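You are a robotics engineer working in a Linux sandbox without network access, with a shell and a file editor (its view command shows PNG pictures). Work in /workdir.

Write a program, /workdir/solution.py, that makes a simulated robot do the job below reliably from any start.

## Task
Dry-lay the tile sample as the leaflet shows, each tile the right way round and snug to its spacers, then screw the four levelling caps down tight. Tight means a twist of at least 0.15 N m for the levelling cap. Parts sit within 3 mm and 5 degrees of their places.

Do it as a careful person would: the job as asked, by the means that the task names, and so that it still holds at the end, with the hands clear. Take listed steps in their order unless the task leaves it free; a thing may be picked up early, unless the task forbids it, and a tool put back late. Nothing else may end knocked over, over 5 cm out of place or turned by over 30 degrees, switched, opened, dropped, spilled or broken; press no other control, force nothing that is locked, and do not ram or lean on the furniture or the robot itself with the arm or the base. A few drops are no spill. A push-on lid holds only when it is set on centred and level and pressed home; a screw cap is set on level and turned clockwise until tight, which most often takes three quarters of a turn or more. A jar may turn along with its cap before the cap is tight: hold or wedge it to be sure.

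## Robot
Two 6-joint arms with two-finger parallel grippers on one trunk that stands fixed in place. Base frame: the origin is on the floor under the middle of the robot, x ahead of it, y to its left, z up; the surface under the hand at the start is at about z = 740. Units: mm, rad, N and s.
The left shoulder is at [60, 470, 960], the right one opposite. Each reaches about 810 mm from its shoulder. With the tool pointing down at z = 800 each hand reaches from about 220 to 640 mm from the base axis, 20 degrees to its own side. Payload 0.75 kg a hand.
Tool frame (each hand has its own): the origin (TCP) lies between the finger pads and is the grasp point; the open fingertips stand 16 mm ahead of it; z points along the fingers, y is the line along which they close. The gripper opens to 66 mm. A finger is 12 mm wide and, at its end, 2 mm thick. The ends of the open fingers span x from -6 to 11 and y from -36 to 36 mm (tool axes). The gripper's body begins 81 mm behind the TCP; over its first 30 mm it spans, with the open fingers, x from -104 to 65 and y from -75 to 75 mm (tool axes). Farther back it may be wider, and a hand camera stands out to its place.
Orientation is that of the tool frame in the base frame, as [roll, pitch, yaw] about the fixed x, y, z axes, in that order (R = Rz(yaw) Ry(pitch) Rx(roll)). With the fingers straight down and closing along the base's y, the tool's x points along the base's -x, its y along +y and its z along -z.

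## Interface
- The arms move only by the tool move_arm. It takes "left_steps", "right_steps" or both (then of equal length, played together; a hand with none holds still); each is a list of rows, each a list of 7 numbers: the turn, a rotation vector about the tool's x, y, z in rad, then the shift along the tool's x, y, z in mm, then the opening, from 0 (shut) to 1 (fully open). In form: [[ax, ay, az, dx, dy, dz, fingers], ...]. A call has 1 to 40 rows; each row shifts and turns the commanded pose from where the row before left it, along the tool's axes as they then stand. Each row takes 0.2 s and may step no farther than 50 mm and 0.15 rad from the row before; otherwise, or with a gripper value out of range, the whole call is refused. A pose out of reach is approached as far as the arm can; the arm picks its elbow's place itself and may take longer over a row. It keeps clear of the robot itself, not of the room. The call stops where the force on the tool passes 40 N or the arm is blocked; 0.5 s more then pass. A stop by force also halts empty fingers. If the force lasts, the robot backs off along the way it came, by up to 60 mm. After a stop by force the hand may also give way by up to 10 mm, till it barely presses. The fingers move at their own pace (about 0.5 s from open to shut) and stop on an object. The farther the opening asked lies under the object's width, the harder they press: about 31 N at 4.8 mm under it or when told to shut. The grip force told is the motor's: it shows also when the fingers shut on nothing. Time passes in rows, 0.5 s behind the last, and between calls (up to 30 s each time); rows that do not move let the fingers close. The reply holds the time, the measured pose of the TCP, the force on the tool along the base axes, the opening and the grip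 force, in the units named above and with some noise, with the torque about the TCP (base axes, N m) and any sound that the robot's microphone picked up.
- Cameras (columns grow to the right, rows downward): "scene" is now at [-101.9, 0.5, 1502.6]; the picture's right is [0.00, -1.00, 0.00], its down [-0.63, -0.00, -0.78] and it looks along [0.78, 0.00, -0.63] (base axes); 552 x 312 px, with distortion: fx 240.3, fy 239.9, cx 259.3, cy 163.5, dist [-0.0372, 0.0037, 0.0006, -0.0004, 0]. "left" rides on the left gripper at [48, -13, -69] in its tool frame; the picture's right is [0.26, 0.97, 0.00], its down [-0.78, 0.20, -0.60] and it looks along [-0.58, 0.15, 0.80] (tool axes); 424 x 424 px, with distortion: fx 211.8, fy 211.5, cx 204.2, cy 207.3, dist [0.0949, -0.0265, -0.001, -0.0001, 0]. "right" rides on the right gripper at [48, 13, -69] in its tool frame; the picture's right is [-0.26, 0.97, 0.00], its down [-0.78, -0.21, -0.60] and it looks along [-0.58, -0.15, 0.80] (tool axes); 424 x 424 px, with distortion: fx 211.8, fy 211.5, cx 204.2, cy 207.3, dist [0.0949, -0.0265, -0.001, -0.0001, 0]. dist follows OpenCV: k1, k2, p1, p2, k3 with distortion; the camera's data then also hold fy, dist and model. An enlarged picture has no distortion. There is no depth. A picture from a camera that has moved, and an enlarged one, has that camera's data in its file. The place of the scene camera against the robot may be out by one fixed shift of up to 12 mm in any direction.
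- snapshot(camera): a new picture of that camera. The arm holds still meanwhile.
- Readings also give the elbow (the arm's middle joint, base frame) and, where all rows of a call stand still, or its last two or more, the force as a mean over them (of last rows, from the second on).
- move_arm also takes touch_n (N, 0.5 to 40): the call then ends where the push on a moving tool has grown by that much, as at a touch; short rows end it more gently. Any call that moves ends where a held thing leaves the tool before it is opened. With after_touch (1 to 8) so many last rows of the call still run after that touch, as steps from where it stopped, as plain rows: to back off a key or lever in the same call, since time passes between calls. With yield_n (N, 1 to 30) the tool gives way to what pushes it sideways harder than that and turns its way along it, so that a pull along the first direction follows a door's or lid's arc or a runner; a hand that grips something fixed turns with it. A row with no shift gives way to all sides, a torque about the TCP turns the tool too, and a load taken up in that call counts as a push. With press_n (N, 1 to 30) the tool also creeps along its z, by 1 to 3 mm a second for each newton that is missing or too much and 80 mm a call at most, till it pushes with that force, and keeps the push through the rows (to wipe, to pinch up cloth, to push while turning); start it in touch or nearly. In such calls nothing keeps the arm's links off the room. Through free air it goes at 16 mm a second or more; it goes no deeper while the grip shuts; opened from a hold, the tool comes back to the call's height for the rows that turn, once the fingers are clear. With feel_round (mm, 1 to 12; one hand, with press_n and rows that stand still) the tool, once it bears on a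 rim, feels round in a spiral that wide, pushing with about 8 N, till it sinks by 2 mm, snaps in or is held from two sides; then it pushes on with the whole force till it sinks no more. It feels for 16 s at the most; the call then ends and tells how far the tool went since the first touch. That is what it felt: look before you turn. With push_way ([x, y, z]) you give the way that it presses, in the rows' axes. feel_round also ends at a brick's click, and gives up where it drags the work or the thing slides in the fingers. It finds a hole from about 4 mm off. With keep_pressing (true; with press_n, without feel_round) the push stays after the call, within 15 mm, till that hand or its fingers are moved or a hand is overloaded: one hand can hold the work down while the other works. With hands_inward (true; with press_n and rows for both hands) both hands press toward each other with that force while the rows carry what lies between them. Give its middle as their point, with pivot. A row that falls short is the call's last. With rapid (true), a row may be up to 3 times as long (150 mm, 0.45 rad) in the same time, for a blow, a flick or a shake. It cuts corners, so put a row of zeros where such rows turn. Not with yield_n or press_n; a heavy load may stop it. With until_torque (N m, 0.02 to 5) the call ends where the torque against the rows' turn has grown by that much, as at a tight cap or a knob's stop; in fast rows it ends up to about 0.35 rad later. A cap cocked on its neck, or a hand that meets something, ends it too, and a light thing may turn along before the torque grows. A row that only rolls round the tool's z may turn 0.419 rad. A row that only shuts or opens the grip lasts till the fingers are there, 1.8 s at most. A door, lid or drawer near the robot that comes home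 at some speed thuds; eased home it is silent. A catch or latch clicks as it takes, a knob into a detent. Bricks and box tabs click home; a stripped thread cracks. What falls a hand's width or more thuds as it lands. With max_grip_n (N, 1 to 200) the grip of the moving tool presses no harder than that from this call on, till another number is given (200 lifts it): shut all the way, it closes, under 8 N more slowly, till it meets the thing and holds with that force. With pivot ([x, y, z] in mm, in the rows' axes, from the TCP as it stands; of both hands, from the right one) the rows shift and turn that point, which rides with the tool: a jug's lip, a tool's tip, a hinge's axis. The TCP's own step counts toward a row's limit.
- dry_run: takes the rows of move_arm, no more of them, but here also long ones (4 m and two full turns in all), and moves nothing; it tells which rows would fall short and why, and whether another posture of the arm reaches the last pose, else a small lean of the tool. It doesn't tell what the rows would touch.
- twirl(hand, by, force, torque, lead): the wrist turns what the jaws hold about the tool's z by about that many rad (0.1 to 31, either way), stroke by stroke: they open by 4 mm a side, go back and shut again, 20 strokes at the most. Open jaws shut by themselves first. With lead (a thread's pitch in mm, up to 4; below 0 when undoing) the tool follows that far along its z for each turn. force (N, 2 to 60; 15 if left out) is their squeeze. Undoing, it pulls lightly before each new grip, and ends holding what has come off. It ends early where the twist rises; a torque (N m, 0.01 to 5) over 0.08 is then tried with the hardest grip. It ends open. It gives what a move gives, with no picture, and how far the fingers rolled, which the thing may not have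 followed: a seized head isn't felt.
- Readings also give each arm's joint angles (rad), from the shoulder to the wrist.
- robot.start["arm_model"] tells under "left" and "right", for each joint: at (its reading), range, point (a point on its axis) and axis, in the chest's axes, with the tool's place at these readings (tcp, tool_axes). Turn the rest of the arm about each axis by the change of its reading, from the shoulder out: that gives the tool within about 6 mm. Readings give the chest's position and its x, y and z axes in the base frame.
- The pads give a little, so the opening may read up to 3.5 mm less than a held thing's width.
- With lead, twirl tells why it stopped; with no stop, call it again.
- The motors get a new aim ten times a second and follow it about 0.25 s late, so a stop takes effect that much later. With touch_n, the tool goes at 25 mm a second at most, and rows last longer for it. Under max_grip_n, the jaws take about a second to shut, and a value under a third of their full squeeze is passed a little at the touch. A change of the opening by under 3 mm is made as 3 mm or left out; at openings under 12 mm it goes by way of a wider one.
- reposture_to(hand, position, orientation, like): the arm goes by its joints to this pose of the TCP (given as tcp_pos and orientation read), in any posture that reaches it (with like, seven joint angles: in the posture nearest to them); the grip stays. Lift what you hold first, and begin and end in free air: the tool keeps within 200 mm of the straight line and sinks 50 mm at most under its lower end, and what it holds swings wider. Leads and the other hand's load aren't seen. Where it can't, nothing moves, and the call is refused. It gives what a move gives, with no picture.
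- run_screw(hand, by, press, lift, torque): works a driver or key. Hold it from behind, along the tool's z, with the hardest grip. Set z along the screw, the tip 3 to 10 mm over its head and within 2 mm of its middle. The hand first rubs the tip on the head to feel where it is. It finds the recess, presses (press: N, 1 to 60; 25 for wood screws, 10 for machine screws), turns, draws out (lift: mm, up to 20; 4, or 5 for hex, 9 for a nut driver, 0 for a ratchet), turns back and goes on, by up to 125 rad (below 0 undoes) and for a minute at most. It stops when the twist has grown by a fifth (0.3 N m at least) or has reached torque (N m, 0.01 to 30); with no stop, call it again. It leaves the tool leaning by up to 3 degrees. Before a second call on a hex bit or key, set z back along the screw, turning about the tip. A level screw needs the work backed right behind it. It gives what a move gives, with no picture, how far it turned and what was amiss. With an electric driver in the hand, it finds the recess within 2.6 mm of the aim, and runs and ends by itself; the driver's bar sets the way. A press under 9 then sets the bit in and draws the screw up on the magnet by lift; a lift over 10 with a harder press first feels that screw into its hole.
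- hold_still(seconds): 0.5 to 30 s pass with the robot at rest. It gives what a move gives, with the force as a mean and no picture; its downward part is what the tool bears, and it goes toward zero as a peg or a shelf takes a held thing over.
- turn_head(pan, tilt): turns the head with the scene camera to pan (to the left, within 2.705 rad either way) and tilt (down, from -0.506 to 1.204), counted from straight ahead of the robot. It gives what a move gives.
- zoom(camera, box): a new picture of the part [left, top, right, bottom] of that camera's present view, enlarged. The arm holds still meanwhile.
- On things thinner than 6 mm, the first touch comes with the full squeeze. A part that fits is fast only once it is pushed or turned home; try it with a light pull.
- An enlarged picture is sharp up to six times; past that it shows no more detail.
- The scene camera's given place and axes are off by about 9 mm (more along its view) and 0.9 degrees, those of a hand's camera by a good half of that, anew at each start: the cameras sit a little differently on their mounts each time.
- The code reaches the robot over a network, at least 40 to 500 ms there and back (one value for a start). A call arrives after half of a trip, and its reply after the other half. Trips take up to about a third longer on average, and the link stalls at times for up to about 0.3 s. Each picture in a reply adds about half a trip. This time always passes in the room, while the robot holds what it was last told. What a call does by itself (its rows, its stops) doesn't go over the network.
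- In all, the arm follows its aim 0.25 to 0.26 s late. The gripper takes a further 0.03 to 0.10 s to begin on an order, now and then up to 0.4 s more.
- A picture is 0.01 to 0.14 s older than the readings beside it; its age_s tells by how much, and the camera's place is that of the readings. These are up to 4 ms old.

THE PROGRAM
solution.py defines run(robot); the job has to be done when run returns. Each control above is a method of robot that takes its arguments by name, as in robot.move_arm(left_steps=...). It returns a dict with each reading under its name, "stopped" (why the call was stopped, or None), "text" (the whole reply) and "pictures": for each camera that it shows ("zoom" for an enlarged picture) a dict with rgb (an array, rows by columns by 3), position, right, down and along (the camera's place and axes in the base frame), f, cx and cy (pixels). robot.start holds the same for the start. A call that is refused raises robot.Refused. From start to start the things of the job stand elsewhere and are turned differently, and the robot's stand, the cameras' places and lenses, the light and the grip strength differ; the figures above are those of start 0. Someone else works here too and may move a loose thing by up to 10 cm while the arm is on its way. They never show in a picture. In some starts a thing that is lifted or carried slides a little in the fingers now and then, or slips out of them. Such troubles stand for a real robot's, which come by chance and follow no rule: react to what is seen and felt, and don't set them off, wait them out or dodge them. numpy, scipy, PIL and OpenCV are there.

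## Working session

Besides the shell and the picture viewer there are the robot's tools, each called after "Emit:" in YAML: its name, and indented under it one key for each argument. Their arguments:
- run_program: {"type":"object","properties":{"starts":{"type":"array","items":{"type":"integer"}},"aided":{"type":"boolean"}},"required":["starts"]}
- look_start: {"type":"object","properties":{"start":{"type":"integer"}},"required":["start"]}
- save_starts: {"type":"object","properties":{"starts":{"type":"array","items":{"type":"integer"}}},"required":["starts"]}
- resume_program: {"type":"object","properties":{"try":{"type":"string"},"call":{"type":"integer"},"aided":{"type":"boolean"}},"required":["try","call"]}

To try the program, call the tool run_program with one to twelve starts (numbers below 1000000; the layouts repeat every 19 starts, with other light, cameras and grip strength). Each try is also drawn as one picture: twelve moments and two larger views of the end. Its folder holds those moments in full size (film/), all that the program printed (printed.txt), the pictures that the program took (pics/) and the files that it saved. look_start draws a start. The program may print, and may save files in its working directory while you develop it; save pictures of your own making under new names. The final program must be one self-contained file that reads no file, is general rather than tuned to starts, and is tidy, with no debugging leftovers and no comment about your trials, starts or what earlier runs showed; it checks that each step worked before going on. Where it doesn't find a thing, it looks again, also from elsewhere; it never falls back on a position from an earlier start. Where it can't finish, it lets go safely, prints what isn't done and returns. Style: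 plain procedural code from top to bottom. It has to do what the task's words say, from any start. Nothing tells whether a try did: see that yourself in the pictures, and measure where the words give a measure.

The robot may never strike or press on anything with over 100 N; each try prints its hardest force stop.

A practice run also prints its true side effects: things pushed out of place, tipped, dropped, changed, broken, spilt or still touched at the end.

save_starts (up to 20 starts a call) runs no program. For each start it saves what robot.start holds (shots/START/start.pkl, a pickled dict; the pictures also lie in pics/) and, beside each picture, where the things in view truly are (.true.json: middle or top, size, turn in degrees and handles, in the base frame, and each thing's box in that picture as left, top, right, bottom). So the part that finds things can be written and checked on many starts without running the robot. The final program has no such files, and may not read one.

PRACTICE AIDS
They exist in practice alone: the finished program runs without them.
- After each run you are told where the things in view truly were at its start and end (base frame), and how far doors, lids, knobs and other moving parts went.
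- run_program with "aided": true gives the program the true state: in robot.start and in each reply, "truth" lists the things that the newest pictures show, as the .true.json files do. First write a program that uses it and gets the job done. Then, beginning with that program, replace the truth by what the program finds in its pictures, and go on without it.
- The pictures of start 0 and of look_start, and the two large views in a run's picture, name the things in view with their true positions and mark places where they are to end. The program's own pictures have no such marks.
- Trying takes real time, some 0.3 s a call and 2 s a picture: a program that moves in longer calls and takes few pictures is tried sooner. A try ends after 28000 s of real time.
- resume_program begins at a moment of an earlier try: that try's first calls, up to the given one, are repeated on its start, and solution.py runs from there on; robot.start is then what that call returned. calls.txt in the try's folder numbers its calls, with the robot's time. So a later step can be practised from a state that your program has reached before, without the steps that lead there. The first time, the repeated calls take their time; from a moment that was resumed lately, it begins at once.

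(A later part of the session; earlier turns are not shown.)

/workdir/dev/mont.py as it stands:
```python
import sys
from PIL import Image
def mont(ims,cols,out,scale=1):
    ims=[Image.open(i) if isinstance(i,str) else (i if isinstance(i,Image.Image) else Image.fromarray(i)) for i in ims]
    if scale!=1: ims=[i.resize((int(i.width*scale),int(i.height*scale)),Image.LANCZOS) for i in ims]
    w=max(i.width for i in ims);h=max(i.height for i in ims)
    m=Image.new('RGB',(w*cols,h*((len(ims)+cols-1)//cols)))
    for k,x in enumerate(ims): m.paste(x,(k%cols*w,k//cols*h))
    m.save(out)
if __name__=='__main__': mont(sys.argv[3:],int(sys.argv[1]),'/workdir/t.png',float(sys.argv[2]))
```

```bash
cd /workdir; cat src/b_vision.py
```

```text
# ---------------------------------------------------------------- what the parts look like

COLOURS = {"teal": (62, 104, 98), "cream": (212, 188, 156), "yellow": (215, 155, 52), "red": (166, 79, 54),
           "board": (150, 158, 130), "screw": (48, 46, 42), "wood": (140, 108, 78), "side": (70, 76, 58),
           "cap": (195, 48, 42), "cap side": (115, 24, 20), "bore": (50, 12, 10)}
RINGS = ((74.0, "teal", "cream"), (78.25, "cream", "teal"), (83.25, "teal", "cream"))
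STARS = ((70.25, 18.08, "cream", "teal"), (60.2, 14.15, "yellow", "cream"))
FANS = ((13.2, "teal", "cream"), (20.28, "cream", "red"), (34.27, "red", "cream"))
DOT_RADIUS, SCREW_AT, SCREW_RADIUS = 13.17, 118.3, 3.8
HOME = {"centre": (0, 0), "edge": (PITCH, 0), "corner": (PITCH, PITCH)}


def log_colour(rgb):
    return np.log(np.asarray(rgb, np.float32) + 8)


def marks(points, tangents, left, right):
    """Rows of point, tangent and log colour step from left to right; no right means 'less red'."""
    step = log_colour(COLOURS[right]) - log_colour(COLOURS[left]) if right else np.array([-0.6, 0.3, 0.3])
    n = len(points)
    return np.c_[points, tangents, np.tile(step, (n, 1)), np.full(n, right is None)]


def line_marks(a, b, left, right, n):
    a, b = np.array(a, float), np.array(b, float)
    return marks(a + (np.arange(n)[:, None] + 0.5) / n * (b - a), np.tile((b - a) / norm(b - a), (n, 1)), left, right)


def arc_marks(centre, radius, start, end, inside, outside, n):
    a = (start + (end - start) * (np.arange(n) + 0.5) / n) * DEG
    return marks(np.array(centre) + radius * np.c_[np.cos(a), np.sin(a), 0 * a],
                 np.c_[-np.sin(a), np.cos(a), 0 * a], inside, outside)


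def moved_marks(M, E):
    return np.c_[apply(M, E[:, :3]), E[:, 3:6] @ M[:3, :3].T, E[:, 6:]]


def star_marks(origin, start, end, n):
    rows = []
    for tip, notch, inside, outside in STARS:
        a, b = (np.array([x - origin, notch * (tip - x) / (tip - notch), 0])
                for x in (max(start, notch + 1.5), min(end, tip - 5)))
        rows += [line_marks(b, a, inside, outside, n), line_marks(a * (1, -1, 1), b * (1, -1, 1), inside, outside, n)]
    return rows


def board_marks():
    rim, low = BOARD_HALF, -TILE_THICK
    quarter = np.vstack(star_marks(0, 0, 27.5, 6) + [
        arc_marks((0, 0, 0), DOT_RADIUS, 0, 90, "red", "yellow", 8),
        arc_marks((SCREW_AT, SCREW_AT, low + 0.35), SCREW_RADIUS, 0, 360, "screw", "board", 10),
        line_marks((rim, 4 - rim, low), (rim, rim - 4, low), "board", "wood", 22),
        line_marks((rim, 4 - rim, low), (rim, rim - 4, low), "board", "side", 14)])
    return np.vstack([moved_marks(flat(0, 0, 0, k * QUARTER), quarter) for k in range(4)])


# A tile's frame is at the middle of its face; x points out of the pattern, for a corner tile y as well.
MARKS = {
    "centre": board_marks(),
    "edge": np.vstack(star_marks(PITCH, 33.5, 99, 12)
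                      + [arc_marks((-PITCH, 0, 0), r, -18.5, 18.5, a, b, 20) for r, a, b in RINGS]),
    "corner": np.vstack([arc_marks((-PITCH, -PITCH, 0), r, 27, 63, a, b, 18) for r, a, b in RINGS]
                        + [arc_marks((TILE_HALF, TILE_HALF, 0), r, 188, 262, a, b, int(0.7 * r)) for r, a, b in FANS]),
}


def cap_marks(seen_from):
    """Edges of a cap, whose frame is at the middle of its top, as seen from a point given in that frame."""
    low, ledge = -CAP_HEIGHT, FLANGE_HEIGHT - CAP_HEIGHT
    side = np.arccos(min(1.0, CAP_RADIUS / max(norm(seen_from[:2]), 1e-6)))
    near = min(side / DEG, 75.0)
    rows = [arc_marks((0, 0, 0), CAP_RADIUS, -near, near, "cap", "cap side", 20),
            arc_marks((0, 0, 0), CAP_RADIUS, 105, 255, "cap", None, 20),
            arc_marks((0, 0, 0), BORE_RADIUS, 0, 360, "bore", "cap", 16),
            arc_marks((0, 0, low), FLANGE_RADIUS, -near, near, "cap", None, 24),
            arc_marks((0, 0, ledge), FLANGE_RADIUS, -near, near, "cap", "cap side", 20)]
    x, y = CAP_RADIUS * np.cos(side), CAP_RADIUS * np.sin(side)
    rows += [line_marks((x, y, -12), (x, y, -1), "cap", None, 6), line_marks((x, -y, -1), (x, -y, -12), "cap", None, 6)]
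    return moved_marks(flat(0, 0, 0, np.arctan2(seen_from[1], seen_from[0])), np.vstack(rows))


def pattern(x, y):
    """The colours of the finished sample at points counted from its middle."""
    rgb = np.empty(x.shape + (3,), np.float32)
    rgb[:] = COLOURS["cream"]
    far, near = np.maximum(abs(x), abs(y)), np.minimum(abs(x), abs(y))
    for r, inside, _ in RINGS[::-1]:
        rgb[np.hypot(x, y) < r] = COLOURS[inside]
    for r, inside, _ in FANS[::-1]:
        rgb[np.hypot(far - PITCH - TILE_HALF, near - PITCH - TILE_HALF) < r] = COLOURS[inside]
    for tip, notch, inside, _ in STARS:
        rgb[near < notch * (tip - far) / (tip - notch)] = COLOURS[inside]
    rgb[np.hypot(x, y) < DOT_RADIUS] = COLOURS["red"]
    return rgb


# ---------------------------------------------------------------- measuring in pictures

def given_camera(pic):
    u, _, v = np.linalg.svd(np.c_[pic["right"], pic["down"], pic["along"]])
    return pose(u @ v, pic["position"])


def project(pic, P):
    """Pixels of points given in the camera's frame."""
    z = np.maximum(P[..., 2], 1e-3)
    x, y = P[..., 0] / z, P[..., 1] / z
    if pic.get("dist") is not None:
        k1, k2, p1, p2, k3 = pic["dist"]
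        r2 = np.minimum(x * x + y * y, 3.0)
        g = 1 + r2 * (k1 + r2 * (k2 + r2 * k3))
        x, y = x * g + 2 * p1 * x * y + p2 * (r2 + 2 * x * x), y * g + p1 * (r2 + 2 * y * y) + 2 * p2 * x * y
    return np.stack([pic["cx"] + pic["f"] * x, pic["cy"] + pic.get("fy", pic["f"]) * y], -1)


def sample(pic, uv, border=cv2.BORDER_REPLICATE):
    uv = np.clip(uv, -1e4, 1e4).astype(np.float32)
    return cv2.remap(pic["rgb"].astype(np.float32), uv[..., 0], uv[..., 1], cv2.INTER_LINEAR, borderMode=border)


def in_sight(pic, P, uv):
    """Which points, given in the camera's frame and as pixels, are in the picture and not behind a finger."""
    rows, columns = pic["rgb"].shape[:2]
    inside = (uv > 3).all(1) & (uv < (columns - 4, rows - 4)).all(1) & (P[:, 2] > 0.55 * norm(P, axis=1))
    if "hidden" in pic:
        u, v = np.round(uv[inside]).astype(int).T
        inside[inside] = pic["hidden"][v, u] == 0
    return inside


def find_edges(pic, M, E, reach):
    """Seeks each mark of a model at pose M (camera frame) across its edge; gives hit, pixel and normal."""
    P = apply(M, E[:, :3])
    uv = project(pic, P)
    t = project(pic, P + 0.1 * E[:, 3:6] @ M[:3, :3].T) - uv
    t /= norm(t, axis=1, keepdims=True) + 1e-12
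    n = np.c_[-t[:, 1], t[:, 0]]
    s = np.arange(-2 * (int(reach) + 4), 2 * (int(reach) + 4) + 1) / 2
    across = uv[:, None] + s[None, :, None] * n[:, None]
    profile = sum(sample(pic, across + k * t[:, None]) for k in (-1, 0, 1)) / 3
    logs = log_colour(profile)
    step = np.zeros_like(logs)
    step[:, 3:-3] = logs[:, 6:] - logs[:, :-6]
    hue_only = E[:, 9] > 0
    step[hue_only] -= step[hue_only].mean(2, keepdims=True)
    size = norm(E[:, 6:9], axis=1)[:, None]
    along = (step * E[:, None, 6:9]).sum(2) / size
    slope = norm(gaussian_filter1d(profile, 1.5, axis=1, order=1), axis=2)
    ok = np.zeros(slope.shape, bool)
    ok[:, 1:-1] = (slope[:, 1:-1] > slope[:, :-2]) & (slope[:, 1:-1] >= slope[:, 2:])
    ok &= (along > np.where(hue_only, 0.7, 0.82)[:, None] * norm(step, axis=2)) & (abs(s) <= reach)
    ok &= (along > 0.25 * size) & (along < 2.2 * size)
    i = np.arange(len(E))
    j = np.where(ok, np.minimum(along / size, 0.7) - 0.3 * abs(s) / reach, -9).argmax(1).clip(1, len(s) - 2)
    before, peak, after = slope[i, j - 1], slope[i, j], slope[i, j + 1]
    found = uv + (s[j] + 0.25 * (before - after) / np.minimum(before - 2 * peak + after, -1e-6))[:, None] * n
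    return ok[i, j] & in_sight(pic, P, found), found, n


def fit_marks(pic, camera, M, E, spread, reaches=(6, 3, 2)):
    """Moves pose M, within its spread, till its marks lie on the picture's edges.

    Gives the pose, which marks were matched, and the pose's covariance.
    """
    spread = np.maximum(np.array(spread, float), 1e-6)
    seen = inv(camera) @ M
    x = np.zeros(6)

    def misses(x, points, found, n):
        return ((project(pic, apply(seen @ nudge(x * spread), points)) - found) * n).sum(1)

    for reach in reaches:
        hit, found, n = find_edges(pic, seen @ nudge(x * spread), E, reach)
        data = E[hit, :3], found[hit], n[hit]
        for scale in (reach / 2, reach / 3, reach / 5, reach / 5):
            e = misses(x, *data)
            J = np.array([misses(x + d, *data) - e for d in np.eye(6) * 1e-3]).T / 1e-3
            w = 1 / (1 + (e / scale) ** 2) / 0.7 ** 2
            H = J.T @ (J * w[:, None]) + np.eye(6)
            x = x - np.linalg.solve(H, J.T @ (w * e) + x)
    hit[hit] = abs(misses(x, *data)) < 0.8
    return M @ nudge(x * spread), hit, inv(H) * np.outer(spread, spread)


def plan_view(pic, camera, middle, half, scale):
    """The picture as seen from above on the level of 'middle'; rows run along y, columns along x."""
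    xs, ys = (middle[k] + scale * np.arange(-int(half[k] / scale), int(half[k] / scale) + 1) for k in (0, 1))
    X, Y = np.meshgrid(xs, ys)
    P = apply(inv(camera), np.dstack([X, Y, np.full(X.shape, middle[2])]))
    return xs, ys, sample(pic, project(pic, P), cv2.BORDER_CONSTANT)


def colour_features(rgb):
    logs = log_colour(rgb)
    return np.dstack([logs[..., 0] - logs[..., 1], logs[..., 1] - logs[..., 2], 0.6 * logs[..., 1]])


def peaks(score, count, gap):
    score = score.copy()
    for _ in range(count):
        i, j = np.unravel_index(score.argmax(), score.shape)
        yield i, j, score[i, j]
        score[max(0, i - gap):i + gap + 1, max(0, j - gap):j + gap + 1] = -9


def tile_candidates(pic, camera, kind, middle, half, yaws, count, scale=1.5):
    """Likely poses of a tile, by matching its pattern in a plan view."""
    xs, ys, rgb = plan_view(pic, camera, middle, np.add(half, TILE_HALF), scale)
    features = colour_features(rgb)
    lit = rgb.max(2) > 38
    if not lit.any():
        return []
    features[~lit] = features[lit].mean(0)
    features = cv2.GaussianBlur(features, (0, 0), 1.2 / scale)
    k = int(24 / scale)
    X, Y = np.meshgrid(*[scale * np.arange(-k, k + 1)] * 2)
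    scores = []
    for yaw in yaws:
        c, s = np.cos(yaw), np.sin(yaw)
        x, y = (np.clip(v, -TILE_HALF, TILE_HALF) for v in (c * X + s * Y, c * Y - s * X))
        template = cv2.GaussianBlur(colour_features(pattern(x + HOME[kind][0], y + HOME[kind][1])), (0, 0), 1.5 / scale)
        scores.append(cv2.matchTemplate(features, template, cv2.TM_CCOEFF_NORMED))
    scores = np.array(scores)
    return [flat(xs[j + k], ys[i + k], middle[2], yaws[scores[:, i, j].argmax()])
            for i, j, value in peaks(scores.max(0), count, k) if value > 0.3]


def cap_candidates(pic, camera, middle, half, count):
    """Likely poses of upright caps, by matching their outline with what is deep red in a plan view."""
    xs, ys, rgb = plan_view(pic, camera, middle, np.add(half, 70), 1.0)
    red = (colour_features(rgb)[..., 0] > 0.95).astype(np.float32)
    poses = []
    _, labels, stats, centres = cv2.connectedComponentsWithStats(red.astype(np.uint8))
    for label in 1 + np.argsort(-stats[1:, 4])[:count]:
        if stats[label, 4] < 250:
            break
        ray = np.r_[centres[label] + (xs[0], ys[0]), middle[2]] - camera[:3, 3]
        foot = np.clip(ray[:2] * CAP_HEIGHT / (ray[2] - CAP_HEIGHT), -42, 42)
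        X, Y = np.meshgrid(*[np.arange(-60.0, 61)] * 2)
        outline = np.hypot(X - foot[0], Y - foot[1]) < FLANGE_RADIUS - 1
        for t in np.linspace(0, 1, 8):
            outline |= np.hypot(X - t * foot[0], Y - t * foot[1]) < CAP_RADIUS
        score = cv2.filter2D((labels == label).astype(np.float32), -1, outline / np.float32(outline.sum()),
                             borderType=cv2.BORDER_CONSTANT)
        n = max(1, int(round(stats[label, 4] / outline.sum())))
        poses += [flat(xs[j], ys[i], middle[2]) for i, j, _ in peaks(score, n, 28)]
    return poses


def marks_of(kind, M, camera):
    return cap_marks(apply(inv(M), camera[:3, 3])) if kind == "cap" else MARKS[kind]


def fit_part(pic, camera, kind, M, spread, reach_mm=6.0):
    """Fits a tile, a cap or the board; gives the pose, the share of its visible marks matched and the covariance."""
    pixels_per_mm = pic["f"] / max(apply(inv(camera), M[:3, 3])[2], 30.0)
    reach = float(np.clip(reach_mm * pixels_per_mm, 3, 24))
    reaches = [r for r in (reach, reach / 2, reach / 4) if r > 2.5] + [2.5, 2]
    E = marks_of(kind, M, camera)
    M, hit, covariance = fit_marks(pic, camera, M, E, spread, reaches)
    P = apply(inv(camera) @ M, E[:, :3])
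    if "dump" in globals(): dump(pic, camera, M, kind, E, hit)  #DEV
    return M, hit.sum() / max(in_sight(pic, P, project(pic, P)).sum(), 0.5 * len(E)), covariance
```

```bash
cd /workdir; cat src/c_arm.py
```

```text
# ---------------------------------------------------------------- moving an arm

# An arm's error model: joint offsets, camera shift and turn, shift of the base, bending of three joints.
MODEL_SPREAD = np.r_[np.array([1.5, 1, 1, 3, 3, 3]) * DEG, [4] * 3, [0.45 * DEG] * 3, 20, 20, 4, [0.15 * DEG] * 3]


class Trouble(Exception):
    """A step did not work out."""


def reading_of(reply, hand):
    return pose(Rotation.from_euler("xyz", reply[hand + "_orientation"]).as_matrix(), reply[hand + "_tcp_pos"])


def new_arm(robot, hand):
    read = reading_of(robot.start, hand)
    mount = inv(read) @ given_camera(robot.start["pictures"][hand])
    return {"robot": robot, "hand": hand, "read": read, "aim": read, "mounts": [mount], "mount": mount.copy(),
            "plain view": robot.start["pictures"][hand],
            "width": robot.start[hand + "_grip_width"], "opening": FULL_OPEN, "reply": robot.start,
            "model": np.zeros(len(MODEL_SPREAD)), "views": [], "way": np.zeros(6), "sag": np.zeros(6), "held": None}


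def joint_errors(model, q):
    fore = np.sin(q[1] + q[2])
    tool = np.sin(q[1] + q[2] + q[4])
    return model[:6] + np.array([0, model[15] * 3 * (np.sin(q[1] + ELBOW_SET) - 0.8), model[16] * (2 * fore + tool - 2.3),
                                 0, model[17] * 2 * (tool - 0.3), 0])


def true_pose(arm, read=None, model=None):
    """Where the tool truly is at a reading."""
    model = arm["model"] if model is None else model
    q = joints_for(arm["hand"], arm["read"] if read is None else read)
    return shift(*model[12:15]) @ forward(arm["hand"], q + joint_errors(model, q))


def joints_to_read(arm, M):
    """What the joints read when the tool truly is at M."""
    q = joints_for(arm["hand"], shift(*-arm["model"][12:15]) @ M)
    return q - joint_errors(arm["model"], q)


def can_reach(arm, M, spare=0.0):
    return reachable(arm["hand"], shift(*-arm["model"][12:15]) @ M, spare)


def lead(arm, q, way):
    """How far the command has to lie beyond the joints to make them move the given ways against friction."""
    out = norm(forward(arm["hand"], q)[:2, 3] - shoulder(arm["hand"])[:2])
    friction = np.array([0.25, 0.1 + 0.0012 * out, 0.42, 0.15, 0.1, 0.2]) * DEG
    return arm["sag"] + np.array([0, -0.0024 * (out - 370) * DEG, 0, 0, 0, 0]) + way * friction


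def take_reply(arm, reply):
    hand = arm["hand"]
    arm.update(reply=reply, read=reading_of(reply, hand), width=reply[hand + "_grip_width"])
    if reply["stopped"]:
        arm.update(aim=arm["read"], way=np.zeros(6))
    return reply["stopped"]


def send(arm, aims, still=0, **options):
    """Commands a series of poses, as the motors read them; gives the reason if the arm was stopped."""
    rows, last = [], arm["aim"]
    for aim in aims:
        step = difference(last, aim)
        n = int(np.ceil(max(norm(step[:3]) / 48, norm(step[3:]) / 0.145, 1e-3)))
        for k in range(n):
            turned = nudge(step * k / n)[:3, :3]
            rows.append([*(step[3:] / n), *(turned.T @ step[:3] / n), arm["opening"] / FULL_OPEN])
        last = aim
    rows += [[0, 0, 0, 0, 0, 0, arm["opening"] / FULL_OPEN]] * still
    arm["aim"] = last
    for k in range(0, len(rows), 40):
        steps = {arm["hand"] + "_steps": [[float(v) for v in row] for row in rows[k:k + 40]]}
        stopped = take_reply(arm, arm["robot"].move_arm(**steps, **options))
        if stopped:
            note("stopped", arm["hand"], stopped)  #DEV
            return stopped
    return None


def follow(arm, poses, still=0, extra=0.0, **options):
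    """Takes the tool through true poses, one a row; 'extra' is added to the joints' commands."""
    start = turning = joints_for(arm["hand"], arm["read"])
    aims = []
    for M in poses:
        q = joints_to_read(arm, M)
        moving = abs(q - turning) > 0.05 * DEG
        arm["way"] = np.where(moving, np.sign(q - turning), arm["way"])
        turning = np.where(moving, q, turning)
        command = q + lead(arm, q, arm["way"]) + extra
        aims.append(forward(arm["hand"], command))
    stopped = send(arm, aims, still, **options)
    if not stopped and not np.any(extra) and still:
        lag = q - joints_for(arm["hand"], arm["read"])
        arm["sag"] += np.where((abs(q - start) > DEG) & (abs(lag) < 1.5 * DEG), 0.4 * lag, 0)
    return stopped


def eased(n):
    t = np.arange(1, n + 1) / n
    return 0.3 * t + 0.7 * t * t * (3 - 2 * t)


def straight(A, B, step=18.0, turn=0.08):
    """Poses that take the fingertips in a line from A to B."""
    a, b = apply(A, TIP), apply(B, TIP)
    spin = difference(A, B)[3:]
    n = int(np.ceil(max(norm(b - a) / step, norm(spin) / turn, 1e-3)))
    return [tool_at(a + t * (b - a), (A @ nudge(np.r_[0, 0, 0, t * spin]))[:3, :3]) for t in eased(n)]


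def miss_of(arm, goal, point=TIP):
    """Shift of a tool point and turn, in base axes, that would bring the tool to the goal."""
    M = true_pose(arm)
    return np.r_[apply(goal, point) - apply(M, point), rotvec(goal[:3, :3] @ M[:3, :3].T)]


def settle(arm, goal, level=1.0, height=1.5, angle=0.8 * DEG, point=TIP, tries=8):
    """Trims the pose till it is within the tolerances, with as few of the stiff big joints as will do."""
    hand = arm["hand"]
    weights = 1 / np.array([level, level, height, angle, angle, angle])
    for attempt in range(tries + 1):
        miss = miss_of(arm, goal, point) * weights
        if max(norm(miss[:2]), abs(miss[2]), norm(miss[3:])) < 1:
            note("  settled", attempt, miss[:3] / weights[:3], miss[3:] / weights[3:] / DEG)  #DEV
            return True
        if attempt == tries:
            break
        q = joints_for(hand, arm["read"])
        J = jacobian(hand, q, point) * weights[:, None]
        options = []
        for used in itertools.product((False, True), repeat=3):
            used = np.r_[used, [True] * 3]
            dq = np.zeros(6)
            dq[used] = np.linalg.solve(J[:, used].T @ J[:, used] + np.eye(used.sum()) * 300, J[:, used].T @ miss)
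            scatter = np.where(dq * arm["way"] < 0, 0.14, 0.07) * DEG * used * norm(J, axis=0)
            options.append((norm(J @ dq - miss) ** 2 + norm(scatter[:3]) ** 2 * 0.6, dq))
        dq = min(options, key=lambda option: option[0])[1]
        moving = abs(dq) > 0.03 * DEG
        way = np.where(moving, np.sign(dq), arm["way"])
        command = joints_for(hand, arm["aim"]) + dq * moving + 0.8 * (lead(arm, q, way) - lead(arm, q, arm["way"]))
        if attempt:
            command += np.where(stuck & (way == arm["way"]) & moving, way * 0.08 * DEG, 0)
        arm["way"] = way
        if send(arm, [forward(hand, command)], still=2):
            return False
        stuck = moving & ((joints_for(hand, arm["read"]) - q) * way < 0.35 * abs(dq))
    note("  not settled", miss[:3] / weights[:3], miss[3:] / weights[3:] / DEG)  #DEV
    return False


def go_to(arm, goal, step=18.0, still=2):
    """A straight move through free air."""
    if follow(arm, straight(true_pose(arm), goal, step), still):
        raise Trouble("the %s arm was stopped: %s" % (arm["hand"], arm["reply"]["stopped"]))
    note("  go", arm["hand"], apply(goal, TIP), "miss", miss_of(arm, goal)[:3])  #DEV


def set_fingers(arm, opening, still=3):
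    arm["opening"] = float(np.clip(opening, 0, FULL_OPEN))
    send(arm, [], still)
    return arm["width"]


def swing(hand, A, B):
    """Poses from A to B that stay within reach and within the wrist's range, and keep a held thing level."""
    ends = []
    for M in (A, B):
        heading = np.arctan2(-M[0, 1], M[1, 1])
        lean = np.arctan2(M[:3, 2] @ rot_z(heading)[:, 0], -M[2, 2])
        w = wrist_of(M) - shoulder(hand)
        waist = np.arctan2(w[1], w[0])
        ends.append(np.r_[waist, np.hypot(w[0], w[1]), M[2, 3], wrap(heading - waist), lean,
                          rotvec(leaning(heading, lean).T @ M[:3, :3])])
    change = ends[1] - ends[0]
    turn = max(abs(change[0] + change[3]) + abs(change[4]), 1.3 * abs(change[3]))
    poses = []
    for t in eased(int(np.ceil(max(norm(B[:3, 3] - A[:3, 3]) / 24, turn / 0.1, 2)))):
        waist, out, z, heading, lean, *rest = ends[0] + t * change
        R = leaning(waist + heading, lean) @ nudge(np.r_[0, 0, 0, rest])[:3, :3]
        height = z - HAND * R[2, 2] - shoulder(hand)[2]
        out = min(out, np.sqrt((WRIST_REACH + 4) ** 2 - height ** 2))
        poses.append(pose(R, shoulder(hand) + rot_z(waist) @ (out, 0, height) + HAND * R[:, 2]))
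    return poses


# ---------------------------------------------------------------- keeping clear

def finger_outline(width, side, depth=66.0):
    """Points on the surface of one wedge-shaped finger, in the tool's frame."""
    back = np.arange(0, depth, 4.0)
    half, thick = TIP_HALF_WIDTH + 0.36 * back, 2 + 0.36 * back
    return np.vstack([np.c_[TIP[0] + u * half, side * (width / 2 + v * thick), TIP[2] - back]
                      for u, v in ((-1, 0), (-1, 1), (1, 0), (1, 1), (1, 0.5), (0, 0), (0, 1))])


def hand_balls(hand, width):
    """The hand as balls (x, y, z, radius) in the tool's frame: fingers, camera, rail and bracket."""
    fingers = np.vstack([finger_outline(width, side) for side in (-1, 1)])
    balls = [(54, 14 * SIDE[hand], -77, 17), (40, 8 * SIDE[hand], -85, 8), (-80, 0, -130, 36)]
    balls += [(x, y, -92, 14) for x in (-12, 24) for y in range(-66, 67, 22)]
    balls += [(x, side * (width / 2 + y), -58, 12) for x in (-10, 22) for y in (8, 18) for side in (-1, 1)]
    return np.vstack([np.c_[fingers, np.zeros(len(fingers))], balls])


def part_balls(kind):
    """The lower outline of a part as balls in its own frame."""
    if kind == "cap":
        a = np.arange(12) * np.pi / 6
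        return np.c_[FLANGE_RADIUS * np.cos(a), FLANGE_RADIUS * np.sin(a), 0 * a - CAP_HEIGHT, 0 * a]
    steps = np.linspace(-TILE_HALF, TILE_HALF, 9)
    return np.array([(x, y, -TILE_THICK, 0) for x in steps for y in steps])


def moved_balls(M, balls):
    return np.c_[apply(M, balls[:, :3]), balls[:, 3]]


def prism(M, half_x, half_y, rounding=0.0):
    return M[0, 3], M[1, 3], M[2, 3], yaw_of(M), half_x, half_y, rounding


def spacers(job):
    prisms = []
    for k in range(4):
        M = job["board"] @ flat(0, 0, 0, k * QUARTER) @ shift(PITCH / 2, PITCH / 2, 0)
        low = M @ shift(0, 0, -5)
        prisms += [prism(M @ shift(0, 0, POST_TOP), 0, 0, POST_RADIUS), prism(low, SPACER_ARM, 1.5), prism(low, 1.5, SPACER_ARM)]
    return prisms


def part_prisms(part):
    M = part["pose"]
    if part["kind"] == "cap":
        return [prism(M, 0, 0, CAP_RADIUS), prism(M @ shift(0, 0, FLANGE_HEIGHT - CAP_HEIGHT), 0, 0, FLANGE_RADIUS)]
    return [prism(M, TILE_HALF, TILE_HALF)]


def obstacles(job, without=None, ground=True):
    """Everything on the table as upright prisms: top centre, yaw, half sizes and rounding."""
    prisms = spacers(job) + [prism(job["board"], TILE_HALF, TILE_HALF)]
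    if ground:
        prisms += [prism(job["board"] @ shift(0, 0, -TILE_THICK), BOARD_HALF, BOARD_HALF), prism(shift(0, 0, TABLE_Z), 5e3, 5e3)]
    for part in job["parts"]:
        if part is not without:
            prisms += part_prisms(part)
    return np.array(prisms)


def distances(balls, prisms):
    """Level distance and height of each ball's centre from each prism."""
    dx, dy = balls[:, None, 0] - prisms[:, 0], balls[:, None, 1] - prisms[:, 1]
    c, s = np.cos(prisms[:, 3]), np.sin(prisms[:, 3])
    x, y = abs(c * dx + s * dy) - prisms[:, 4], abs(c * dy - s * dx) - prisms[:, 5]
    level = np.hypot(np.maximum(x, 0), np.maximum(y, 0)) + np.minimum(np.maximum(x, y), 0) - prisms[:, 6]
    return level, balls[:, None, 2] - prisms[:, 2]


def clearance(balls, prisms):
    level, above = distances(balls, prisms)
    gap = np.hypot(np.maximum(level, 0), np.maximum(above, 0)) + np.minimum(np.maximum(level, above), 0)
    return (gap - balls[:, None, 3]).min()


def rise_needed(balls, prisms, beside, over):
    level, above = distances(balls, prisms)
    return np.where(level - balls[:, None, 3] < beside, over + balls[:, None, 3] - above, -1e3).max()


def travel(job, arm, goal, still=2):
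    """Takes the hand, with what it holds, up, across and down to the goal, clear of all that stands about."""
    start = true_pose(arm)
    balls = hand_balls(arm["hand"], arm["width"])
    held = arm["held"]
    if held:
        balls = np.vstack([balls, moved_balls(held["in_tool"], part_balls(held["kind"]))])
    prisms = obstacles(job, held)
    across = [start] + swing(arm["hand"], start, goal)
    lifts = np.array([max(0.0, rise_needed(moved_balls(M, balls), prisms, 22, 14 if held else 24)) for M in across])
    heights = np.array([M[2, 3] for M in across]) + lifts
    heights = np.minimum(np.maximum.accumulate(heights), np.maximum.accumulate(heights[::-1])[::-1])
    heights = np.max([np.r_[heights[1:], heights[-1]], heights, np.r_[heights[0], heights[:-1]]], axis=0)
    across = [shift(0, 0, z - M[2, 3]) @ M for M, z in zip(across, heights)]
    path = straight(start, across[0], 14) + across[1:] + straight(across[-1], goal, 14)
    if follow(arm, path, still):
        raise Trouble("the %s arm was stopped: %s" % (arm["hand"], arm["reply"]["stopped"]))
    note("  travel", arm["hand"], apply(goal, TIP), "miss", miss_of(arm, goal)[:3], "rows", len(path))  #DEV


def park(job, arm):
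    """Takes the hand out of the head camera's view of the table and out of the other hand's way."""
    goal = pose(leaning(0.0, 0.0), (310, -470 * SIDE[arm["hand"]], 960))
    if norm(true_pose(arm)[:3, 3] - goal[:3, 3]) > 60:
        travel(job, arm, goal, still=0)
```

```bash
cd /workdir; cat src/d_look.py; cat dev/devhead.py dev/m1.py build.sh; head -c 5000 runs/008_start0/printed.txt
```

```text
# ---------------------------------------------------------------- looking

def box_around(pic, camera, middle, half, aspect):
    """The pixel box of a camera's plain picture that holds a ball about a point."""
    P = apply(inv(camera), middle)
    rows, columns = pic["rgb"].shape[:2]
    high = min(half * pic["f"] / max(P[2], 30.0), rows / 2)
    wide = min(high * aspect, columns / 2)
    u, v = np.clip(project(pic, P), (wide, high), (columns - wide, rows - high))
    return [int(u - wide), int(v - high), int(u + wide), int(v + high)]


def hand_picture(arm, middle=None, half=60.0):
    """A picture of a hand's camera, enlarged about a point if one is given, and the camera's true pose."""
    robot, hand = arm["robot"], arm["hand"]
    in_tool = nudge(arm["model"][6:12]) @ arm["mount"]
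    if middle is None:
        pic = robot.snapshot(camera=hand)["pictures"][hand]
    else:
        box = box_around(arm["plain view"], true_pose(arm) @ in_tool, middle, half, 1.0)
        pic = robot.zoom(camera=hand, box=box)["pictures"]["zoom"]
    pic = dict(pic, read=given_camera(pic) @ inv(arm["mount"]), in_tool=in_tool)
    pic["hidden"] = np.zeros(pic["rgb"].shape[:2], np.uint8)
    for side in (-1, 1):
        P = apply(inv(in_tool), finger_outline(arm["width"], side))
        hull = cv2.convexHull(project(pic, P[P[:, 2] > 8]).clip(-3000, 3000).astype(np.int32))
        cv2.fillConvexPoly(pic["hidden"], hull, 1)
    return pic, true_pose(arm, pic["read"]) @ in_tool


def head_picture(job, middle, half):
    """An enlarged picture of the head camera about a point, and the camera's true pose."""
    robot = job["robot"]
    box = box_around(job["head view"], job["head fix"] @ given_camera(job["head view"]), middle, half, 1.75)
    pic = robot.zoom(camera="scene", box=box)["pictures"]["zoom"]
    return pic, job["head fix"] @ given_camera(pic)


def find_board(job):
    """Finds the board with the head camera, and corrects that camera's pose by it."""
    robot = job["robot"]
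    for pan, tilt in ((0.0, 0.82), (0.15, 0.7), (-0.15, 0.95)):
        robot.turn_head(pan=pan, tilt=tilt)
        robot.hold_still(seconds=0.5)
        job["head view"] = robot.snapshot(camera="scene")["pictures"]["scene"]
        job["head fix"] = np.eye(4)
        pic, camera = head_picture(job, (500, 0, FACE_Z), 230)
        for guess in tile_candidates(pic, camera, "centre", (500, 0, FACE_Z), (200, 300), np.arange(-40, 45, 8) * DEG, 3):
            pic, camera = head_picture(job, guess[:3, 3], 135)
            guess = fit_part(pic, camera, "centre", guess, (10, 10, 5, 0.01, 0.01, 0.1))[0]
            seen, share, _ = fit_part(pic, camera, "centre", guess, (20, 20, 15, 0.03, 0.03, 0.1))
            note("board", seen[:3, 3], yaw_of(seen) / DEG, share)  #DEV
            if share > 0.45:
                ray = seen[:3, 3] - camera[:3, 3]
                job["board"] = flat(*(seen[:2, 3] + 0.6 * ray[:2] / ray[2] * (FACE_Z - seen[2, 3])), FACE_Z, yaw_of(seen))
                job["head fix"] = job["board"] @ inv(seen)
                return
    raise Trouble("the board was not found")


def refit_model(arm):
    """Fits the arm's error model to all its views of the board."""
    def misses(x):
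        model = x * MODEL_SPREAD
        in_tool = nudge(model[6:12]) @ arm["mount"]
        return np.concatenate([x] + [
            weight @ difference(board, true_pose(arm, given @ inv(arm["mount"]), model) @ in_tool @ seen)
            for given, seen, board, weight in arm["views"]])

    result = least_squares(misses, arm["model"] / MODEL_SPREAD, loss="soft_l1", f_scale=2.0, max_nfev=15)
    arm["model"] = result.x * MODEL_SPREAD
    return np.sqrt(np.mean(result.fun[len(MODEL_SPREAD):] ** 2))


def view_board(job, arm, doubt):
    """Measures the board from where the hand is and adds that view to the arm's; doubt is in mm."""
    pic, camera = hand_picture(arm)
    board = job["board"]
    turn = doubt / 250
    guesses = [board]
    if doubt > 4:
        yaws = yaw_of(board) + np.arange(-12, 13, 4) * DEG
        guesses = tile_candidates(pic, camera, "centre", board[:3, 3], (2 * doubt + 10,) * 2, yaws, 2)
    for guess in guesses:
        spread = (doubt, doubt, doubt, turn, turn, turn)
        if doubt > 4:
            middle = MARKS["centre"][norm(MARKS["centre"][:, :2], axis=1) < PITCH]
            guess = fit_marks(pic, camera, guess, middle, spread, (7, 4, 2.5))[0]
        seen, share, covariance = fit_part(pic, camera, "centre", guess, np.multiply(spread, 3), 8 if doubt > 4 else 4)
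        note("  view", round(share, 2), difference(board, seen) * [1, 1, 1, 57, 57, 57], np.sqrt(np.diag(covariance)) * [1, 1, 1, 57, 57, 57])  #DEV
        if share > 0.4:
            covariance = covariance + np.diag(np.r_[[0.2] * 3, [0.07 * DEG] * 3] ** 2)
            arm["mounts"].append(inv(arm["read"]) @ given_camera(pic))
            arm["mount"][:3, 3] = np.median([M[:3, 3] for M in arm["mounts"]], axis=0)
            arm["views"].append((given_camera(pic), inv(camera) @ seen, board, np.linalg.cholesky(inv(covariance)).T))
            return True
    return False


def calibrate(job, arm):
    """Looks at the board from several postures to learn where the hand and its camera truly are."""
    hand, middle = arm["hand"], job["board"][:3, 3]
    toward = bearing(hand, middle)
    fit = np.inf
    postures = ((0, 15, 170), (-45, 10, 150), (45, 10, 150), (0, 35, 130), (-35, 32, 140), (35, 32, 140),
                (0, -5, 190), (-70, 0, 170), (70, 0, 170), (-20, 22, 200), (20, 22, 120), (0, 25, 160))
    for heading, lean, height in postures:
        R = leaning(toward + heading * DEG * SIDE[hand], lean * DEG)
        camera_at = arm["mount"][:3, 3]
        for back in range(60, 260, 10):
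            eye = middle + (0, 0, height) - rot_z(toward + 0.6 * heading * DEG * SIDE[hand])[:, 0] * back
            goal = tool_at(eye, R, camera_at)
            if can_reach(arm, goal, 12):
                break
        else:
            continue
        goal[2, 3] = max(goal[2, 3], FACE_Z + 75)
        travel(job, arm, goal, still=4)
        if view_board(job, arm, (20, 12, 8, 5)[len(arm["views"])] if len(arm["views"]) < 4 else 4):
            fit = refit_model(arm)
        if len(arm["views"]) >= 8 and fit < 1.5:
            break
    note("model", hand, round(fit, 2), arm["model"][:6] / DEG, arm["model"][6:9], arm["model"][9:12] / DEG, arm["model"][12:15], arm["model"][15:] / DEG)  #DEV
    if len(arm["views"]) < 5 or fit > 3:
        raise Trouble("the %s hand's camera could not make out the board" % hand)


def top_of(kind, ground):
    return ground + (CAP_HEIGHT if kind == "cap" else TILE_THICK)


def parts_in(job, pic, camera, middle, half):
    """The loose tiles and caps that a picture shows standing on the table about a point."""
    found = []
    for kind in ("edge", "corner", "cap"):
        level = np.r_[middle[:2], top_of(kind, TABLE_Z)]
        if kind == "cap":
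            guesses = cap_candidates(pic, camera, level, half, 10)
        else:
            guesses = tile_candidates(pic, camera, kind, level, half, np.arange(0, 360, 10) * DEG, 9, 2.0)
        for guess in guesses:
            M, share, _ = fit_part(pic, camera, kind, guess, (6, 6, 0, 0, 0, 0 if kind == "cap" else 0.15))
            if share > 0.3: note("  cand", kind, M[:3, 3], round(yaw_of(M) / DEG, 1), round(share, 2))  #DEV
            if share > (0.45 if kind == "cap" else 0.62) and abs(apply(inv(job["board"]), M[:3, 3])[:2]).max() > BOARD_HALF:
                found.append({"kind": kind, "pose": M, "share": share, "place": None})
    return found


def survey(job):
    """Finds all loose parts anew with the head camera."""
    found = []
    for side in (-1, 1):
        middle = job["board"][:3, 3] + (20, side * 280, -10)
        found += parts_in(job, *head_picture(job, middle, 185), middle, (290, 300))
    job["parts"] = [part for part in job["parts"] if part["place"] is not None]
    for part in sorted(found, key=lambda part: -part["share"]):
        if all(norm(part["pose"][:2, 3] - other["pose"][:2, 3]) > 30 for other in job["parts"]):
            job["parts"].append(part)

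import pickle, os
np.set_printoptions(precision=2, suppress=True, linewidth=220)
def note(*a): print(*a)
def save_job(job, name):
    d = {k: v for k, v in job.items() if k not in ("robot", "arms")}
    d["arms"] = {h: {k: v for k, v in a.items() if k != "robot"} for h, a in job["arms"].items()}
    pickle.dump(d, open(name + ".pkl", "wb"))
    print("saved", name, "at clock", max(a["reply"]["clock"] for a in job["arms"].values()))
def load_job(robot, path):
    job = pickle.load(open(path, "rb")); job["robot"] = robot
    for a in job["arms"].values(): a["robot"] = robot
    return job
def run(robot):
    arms = {h: new_arm(robot, h) for h in SIDE}
    job = {"robot": robot, "arms": arms, "parts": []}
    for arm in arms.values():
        follow(arm, swing(arm["hand"], arm["read"], pose(leaning(0.0, 0.0), (310, -470 * SIDE[arm["hand"]], 960))))
    find_board(job)
    survey(job)
    for arm in arms.values():
        calibrate(job, arm)
        park(job, arm)
    save_job(job, "cal")
#!/bin/bash
# build.sh main.py : dev build
cd /workdir; cat src/[a-d]_*.py $(ls src/[e-y]_*.py 2>/dev/null) dev/devhead.py $1 > solution.py; python3 -c "import ast;ast.parse(open('solution.py').read())"
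board [523.67   9.92 776.93] -0.20053879729000587 0.9230769230769231
  cand edge [ 394.75 -313.41  756.  ] -175.9 1.0
  cand edge [ 532.92 -155.68  756.  ] -103.9 1.0
  cand corner [ 475.   -315.83  756.  ] 92.8 1.0
  cand corner [ 408.23 -206.94  756.  ] 123.4 1.0
  cand corner [ 522.53 -179.01  756.  ] -151.9 0.58
  cand corner [ 369.67 -316.48  756.  ] 140.0 0.55
  cand cap [ 644.31 -243.4   768.  ] 0.0 0.88
  cand cap [ 544.89 -294.87  768.  ] 0.0 0.92
  cand edge [422.7  208.83 756.  ] -101.9 1.0
  cand edge [660.56 383.05 756.  ] 36.4 1.0
  cand corner [389.85 300.54 756.  ] 107.9 1.0
  cand corner [520.89 250.63 756.  ] -162.9 1.0
  cand corner [689.87 382.46 756.  ] -20.9 0.52
  cand corner [434.62 182.33 756.  ] -135.3 0.49
  cand cap [688.56 275.74 768.  ] 0.0 0.91
  cand cap [613.11 199.   768.  ] 0.0 0.91
  travel left [513.16  44.59 866.03] miss [ 1.27 -0.82  4.85] rows 22
  view 0.99 [10.28 12.46 -4.23  4.   -0.12 -3.51] [0.11 0.09 0.16 0.07 0.08 0.07]
  travel left [472.42  59.9  840.54] miss [ 0.28 -0.11  0.09] rows 13
  view 0.93 [ 5.13  0.48  0.01 -0.27 -0.35  0.02] [0.19 0.09 0.28 0.18 0.08 0.08]
  travel left [498.89  85.19 840.69] miss [1.36 0.97 5.29] rows 25
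  view 0.94 [ 0.4   1.29 -0.18  0.04  0.01  0.08] [0.09 0.11 0.12 0.08 0.09 0.11]
  travel left [555.93   2.79 852.  ] miss [ 1.93 -0.9   2.53] rows 15
  view 0.66 [ 0.05  0.96 -0.54  0.03  0.01 -0.07] [0.26 0.17 0.49 0.12 0.12 0.13]
  travel left [547.8   37.58 857.63] miss [-0.64 -0.25 -2.82] rows 12
  view 0.9 [ 0.38 -0.08 -0.26 -0.01 -0.08 -0.03] [0.13 0.1  0.22 0.06 0.09 0.07]
  travel left [520.13  14.29 857.59] miss [-0.72  0.42  1.6 ] rows 20
  view 0.95 [-0.06 -0.56 -0.05 -0.03  0.04 -0.06] [0.08 0.12 0.2  0.09 0.06 0.07]
  travel left [450.08 106.4  868.37] miss [-0.66 -0.85  4.1 ] rows 15
  view 0.92 [-0.51  0.27  0.07  0.05  0.06 -0.12] [0.1  0.11 0.16 0.11 0.11 0.06]
  travel left [422.9   46.6  851.82] miss [-0.36 -0.27  5.84] rows 20
  view 0.72 [-0.2  -0.15  0.29 -0.2   0.01  0.04] [0.13 0.19 0.32 0.21 0.11 0.08]
model left 0.53 [-0.76  0.2  -0.37  2.7  -2.27  2.41] [ 1.89  5.32 -3.14] [-0.36 -0.23 -0.05] [-19.36  -6.14  -1.9 ] [-0.03 -0.06  0.01]
  travel left [305.6 470.  945. ] miss [2.92 3.51 6.39] rows 21
  travel right [498.96 -38.3  865.01] miss [1.12 1.55 1.64] rows 22
  view 0.96 [14.91  1.56 -1.63 -1.64  0.33 -4.14] [0.09 0.08 0.11 0.08 0.07 0.05]
  travel right [454.73 -46.27 839.76] miss [-1.21 -2.32 -1.7 ] rows 15
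  view 0.9 [ 0.11  0.28  1.42  0.03 -0.59 -0.09] [0.19 0.11 0.26 0.17 0.09 0.08]
  travel right [490.22 -94.46 839.79] miss [ 1.69 -0.18  0.79] rows 25
  view 0.93 [ 1.1  -0.52 -0.28 -0.05 -0.14 -0.07] [0.09 0.09 0.11 0.07 0.09 0.06]
  travel right [541.47   4.69 851.3 ] miss [-1.07 -1.95 -1.47] rows 15
  view 0.87 [-0.07  0.72 -0.09  0.07 -0.   -0.06] [0.16 0.15 0.32 0.09 0.1  0.12]
  travel right [530.61 -24.4  856.85] miss [-0.64 -2.4  -3.87] rows 12
  view 0.97 [-0.11  0.13  0.01  0.06  0.09  0.08] [0.14 0.09 0.2  0.06 0.09 0.08]
  travel right [511.39 -12.2  856.8 ] miss [2.63 1.02 0.3 ] rows 21
  view 0.95 [-0.04  0.36 -0.23 -0.02 -0.03 -0.04] [0.08 0.14 0.19 0.09 0.06 0.08]
  travel right [ 437.55 -101.53  867.37] miss [0.09 1.18 1.83] rows 15
  view 0.91 [ 0.09 -0.09  0.1   0.1   0.08 -0.01] [0.12 0.13 0.19 0.1  0.1  0.07]
  travel right [394.57 -29.87 850.89] miss [-0.94 -0.25  0.93] rows 20
  view 0.61 [-0.58  0.36  0.54  0.09  0.1  -0.01] [0.17 0.69 0.67 0.59 0.21 0.14]
model right 0.39 [-1.13  0.21 -0.18  2.63 -1.29 -5.85] [-1.47  0.4  -1.34] [ 0.09  0.07 -0.09] [-17.92  -9.88  -2.06] [-0.03 -0.06  0.03]
  travel right [ 305.6 -470.   945. ] miss [ 4.17 -2.89  4.39] rows 22
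saved cal at clock 119.9
```

View /workdir/start0/pics/000_scene.png

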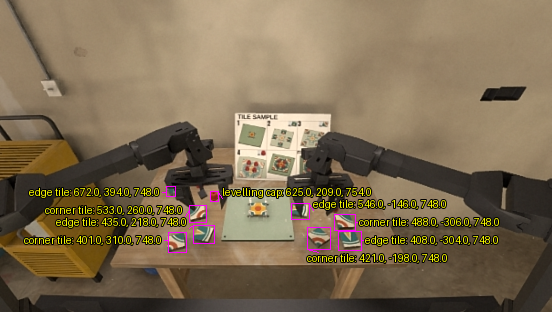

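```bash
cd /workdir; ls runs/008_start0 runs/008_start0/pics; cat runs/008_start0/calls.txt | cut -c1-150 | tail -8; cat start0/pics/000_scene.true.json 2>/dev/null | head -c 1500; ls shots/0 shots/0/pics; python3 -c "
import json
d=json.load(open('/workdir/shots/0/pics/000_scene.true.json'))
print(json.dumps(d)[:3000])"
```

```text
runs/008_start0:
cal.pkl
calls.txt
film
film.png
pics
printed.txt
solution.py

runs/008_start0/pics:
000_left.json
000_left.png
000_right.json
000_right.png
000_scene.json
000_scene.png
006_scene.json
006_scene.png
007_zoom.json
007_zoom.png
008_zoom.json
008_zoom.png
009_zoom.json
009_zoom.png
010_zoom.json
010_zoom.png
013_left.json
013_left.png
015_left.json
015_left.png
019_left.json
019_left.png
022_left.json
022_left.png
024_left.json
024_left.png
028_left.json
028_left.png
031_left.json
031_left.png
034_left.json
034_left.png
039_right.json
039_right.png
042_right.json
042_right.png
045_right.json
045_right.png
048_right.json
048_right.png
050_right.json
050_right.png
053_right.json
053_right.png
055_right.json
055_right.png
059_right.json
059_right.png
36 96.4 s snapshot
37 102.6 s move_arm
38 102.9 s snapshot
39 107.8 s move_arm
40 108.1 s snapshot
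41 114.0 s move_arm
42 114.4 s snapshot
43 119.9 s move_arm
shots/0:
pics
start.pkl

shots/0/pics:
000_left.json
000_left.png
000_left.true.json
000_right.json
000_right.png
000_right.true.json
000_scene.json
000_scene.png
000_scene.true.json
{"time_s": 0.0, "things": [{"name": "edge tile", "centre": [435.0, 218.0, 748.0], "size": [58.0, 58.0, 16.0], "yaw": 168.0, "tilt": 0, "foot_top_z": [740.0, 756.0], "box": [193, 225, 214, 243]}, {"name": "corner tile", "centre": [401.0, 310.0, 748.0], "size": [58.0, 58.0, 16.0], "yaw": 108.0, "tilt": 0, "foot_top_z": [740.0, 756.0], "box": [168, 232, 186, 252]}, {"name": "edge tile", "centre": [408.0, -304.0, 748.0], "size": [58.0, 58.0, 16.0], "yaw": 94.0, "tilt": 0, "foot_top_z": [740.0, 756.0], "box": [338, 231, 361, 250]}, {"name": "corner tile", "centre": [421.0, -198.0, 748.0], "size": [58.0, 58.0, 16.0], "yaw": 124.0, "tilt": 0, "foot_top_z": [740.0, 756.0], "box": [307, 227, 330, 249]}, {"name": "edge tile", "centre": [672.0, 394.0, 748.0], "size": [58.0, 58.0, 16.0], "yaw": -53.0, "tilt": 0, "foot_top_z": [740.0, 756.0], "box": [166, 186, 175, 196]}, {"name": "corner tile", "centre": [533.0, 260.0, 748.0], "size": [58.0, 58.0, 16.0], "yaw": -163.0, "tilt": 0, "foot_top_z": [740.0, 756.0], "box": [189, 205, 206, 222]}, {"name": "edge tile", "centre": [546.0, -146.0, 748.0], "size": [58.0, 58.0, 16.0], "yaw": 166.0, "tilt": 0, "foot_top_z": [740.0, 756.0], "box": [291, 203, 309, 219]}, {"name": "corner tile", "centre": [488.0, -306.0, 748.0], "size": [58.0, 58.0, 16.0], "yaw": 93.0, "tilt": 0, "foot_top_z": [740.0, 756.0], "box": [334, 214, 355, 230]}, {"name": "levelling cap", "centre": [700.0, 286.0, 754.0], "size": [36.0, 36.0, 28.0], "yaw": -130.0, "tilt": 0, "foot_top_z": [740.0, 768.0]}, {"name": "levelling cap", "centre":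 [625.0, 209.0, 754.0], "size": [36.0, 36.0, 28.0], "yaw": 114.0, "tilt": 0, "foot_top_z": [740.0, 768.0], "box": [210, 191, 218, 201]}, {"name": "levelling cap", "centre": [558.0, -285.0, 754.0], "size": [36.0, 36.0, 28.0], "yaw": 114.0, "tilt": 0, "foot_top_z": [740.0, 768.0]}, {"name": "levelling cap", "centre": [657.0, -233.0, 754.0], "size": [36.0, 36.0, 28.0], "yaw": -34.0, "tilt": 0, "foot_top_z": [740.0, 768.0]}]}
```

```bash
cd /workdir; python3 dev/mont.py 2 1 runs/008_start0/pics/008_zoom.png runs/008_start0/pics/009_zoom.png runs/008_start0/pics/015_left.png runs/008_start0/pics/022_left.png; python3 -c "
from PIL import Image
for f in ['008_zoom','009_zoom','015_left']: print(Image.open('runs/008_start0/pics/%s.png'%f).size)"; ls runs/*/pics | grep zoom | head -50
```

```text
(552, 315)
(552, 315)
(424, 424)
006_zoom.json
006_zoom.png
007_zoom.json
007_zoom.png
010_zoom.json
010_zoom.png
014_zoom.json
014_zoom.png
021_zoom.json
021_zoom.png
025_zoom.json
025_zoom.png
005_zoom.json
005_zoom.png
006_zoom.json
006_zoom.png
008_zoom.json
008_zoom.png
011_zoom.json
011_zoom.png
013_zoom.json
013_zoom.png
070_zoom.json
070_zoom.png
126_zoom.json
126_zoom.png
004_zoom.json
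004_zoom.png
008_zoom.json
008_zoom.png
012_zoom.json
012_zoom.png
015_zoom.json
015_zoom.png
017_zoom.json
017_zoom.png
021_zoom.json
021_zoom.png
023_zoom.json
023_zoom.png
028_zoom.json
028_zoom.png
034_zoom.json
034_zoom.png
037_zoom.json
037_zoom.png
041_zoom.json
041_zoom.png
044_zoom.json
044_zoom.png
```

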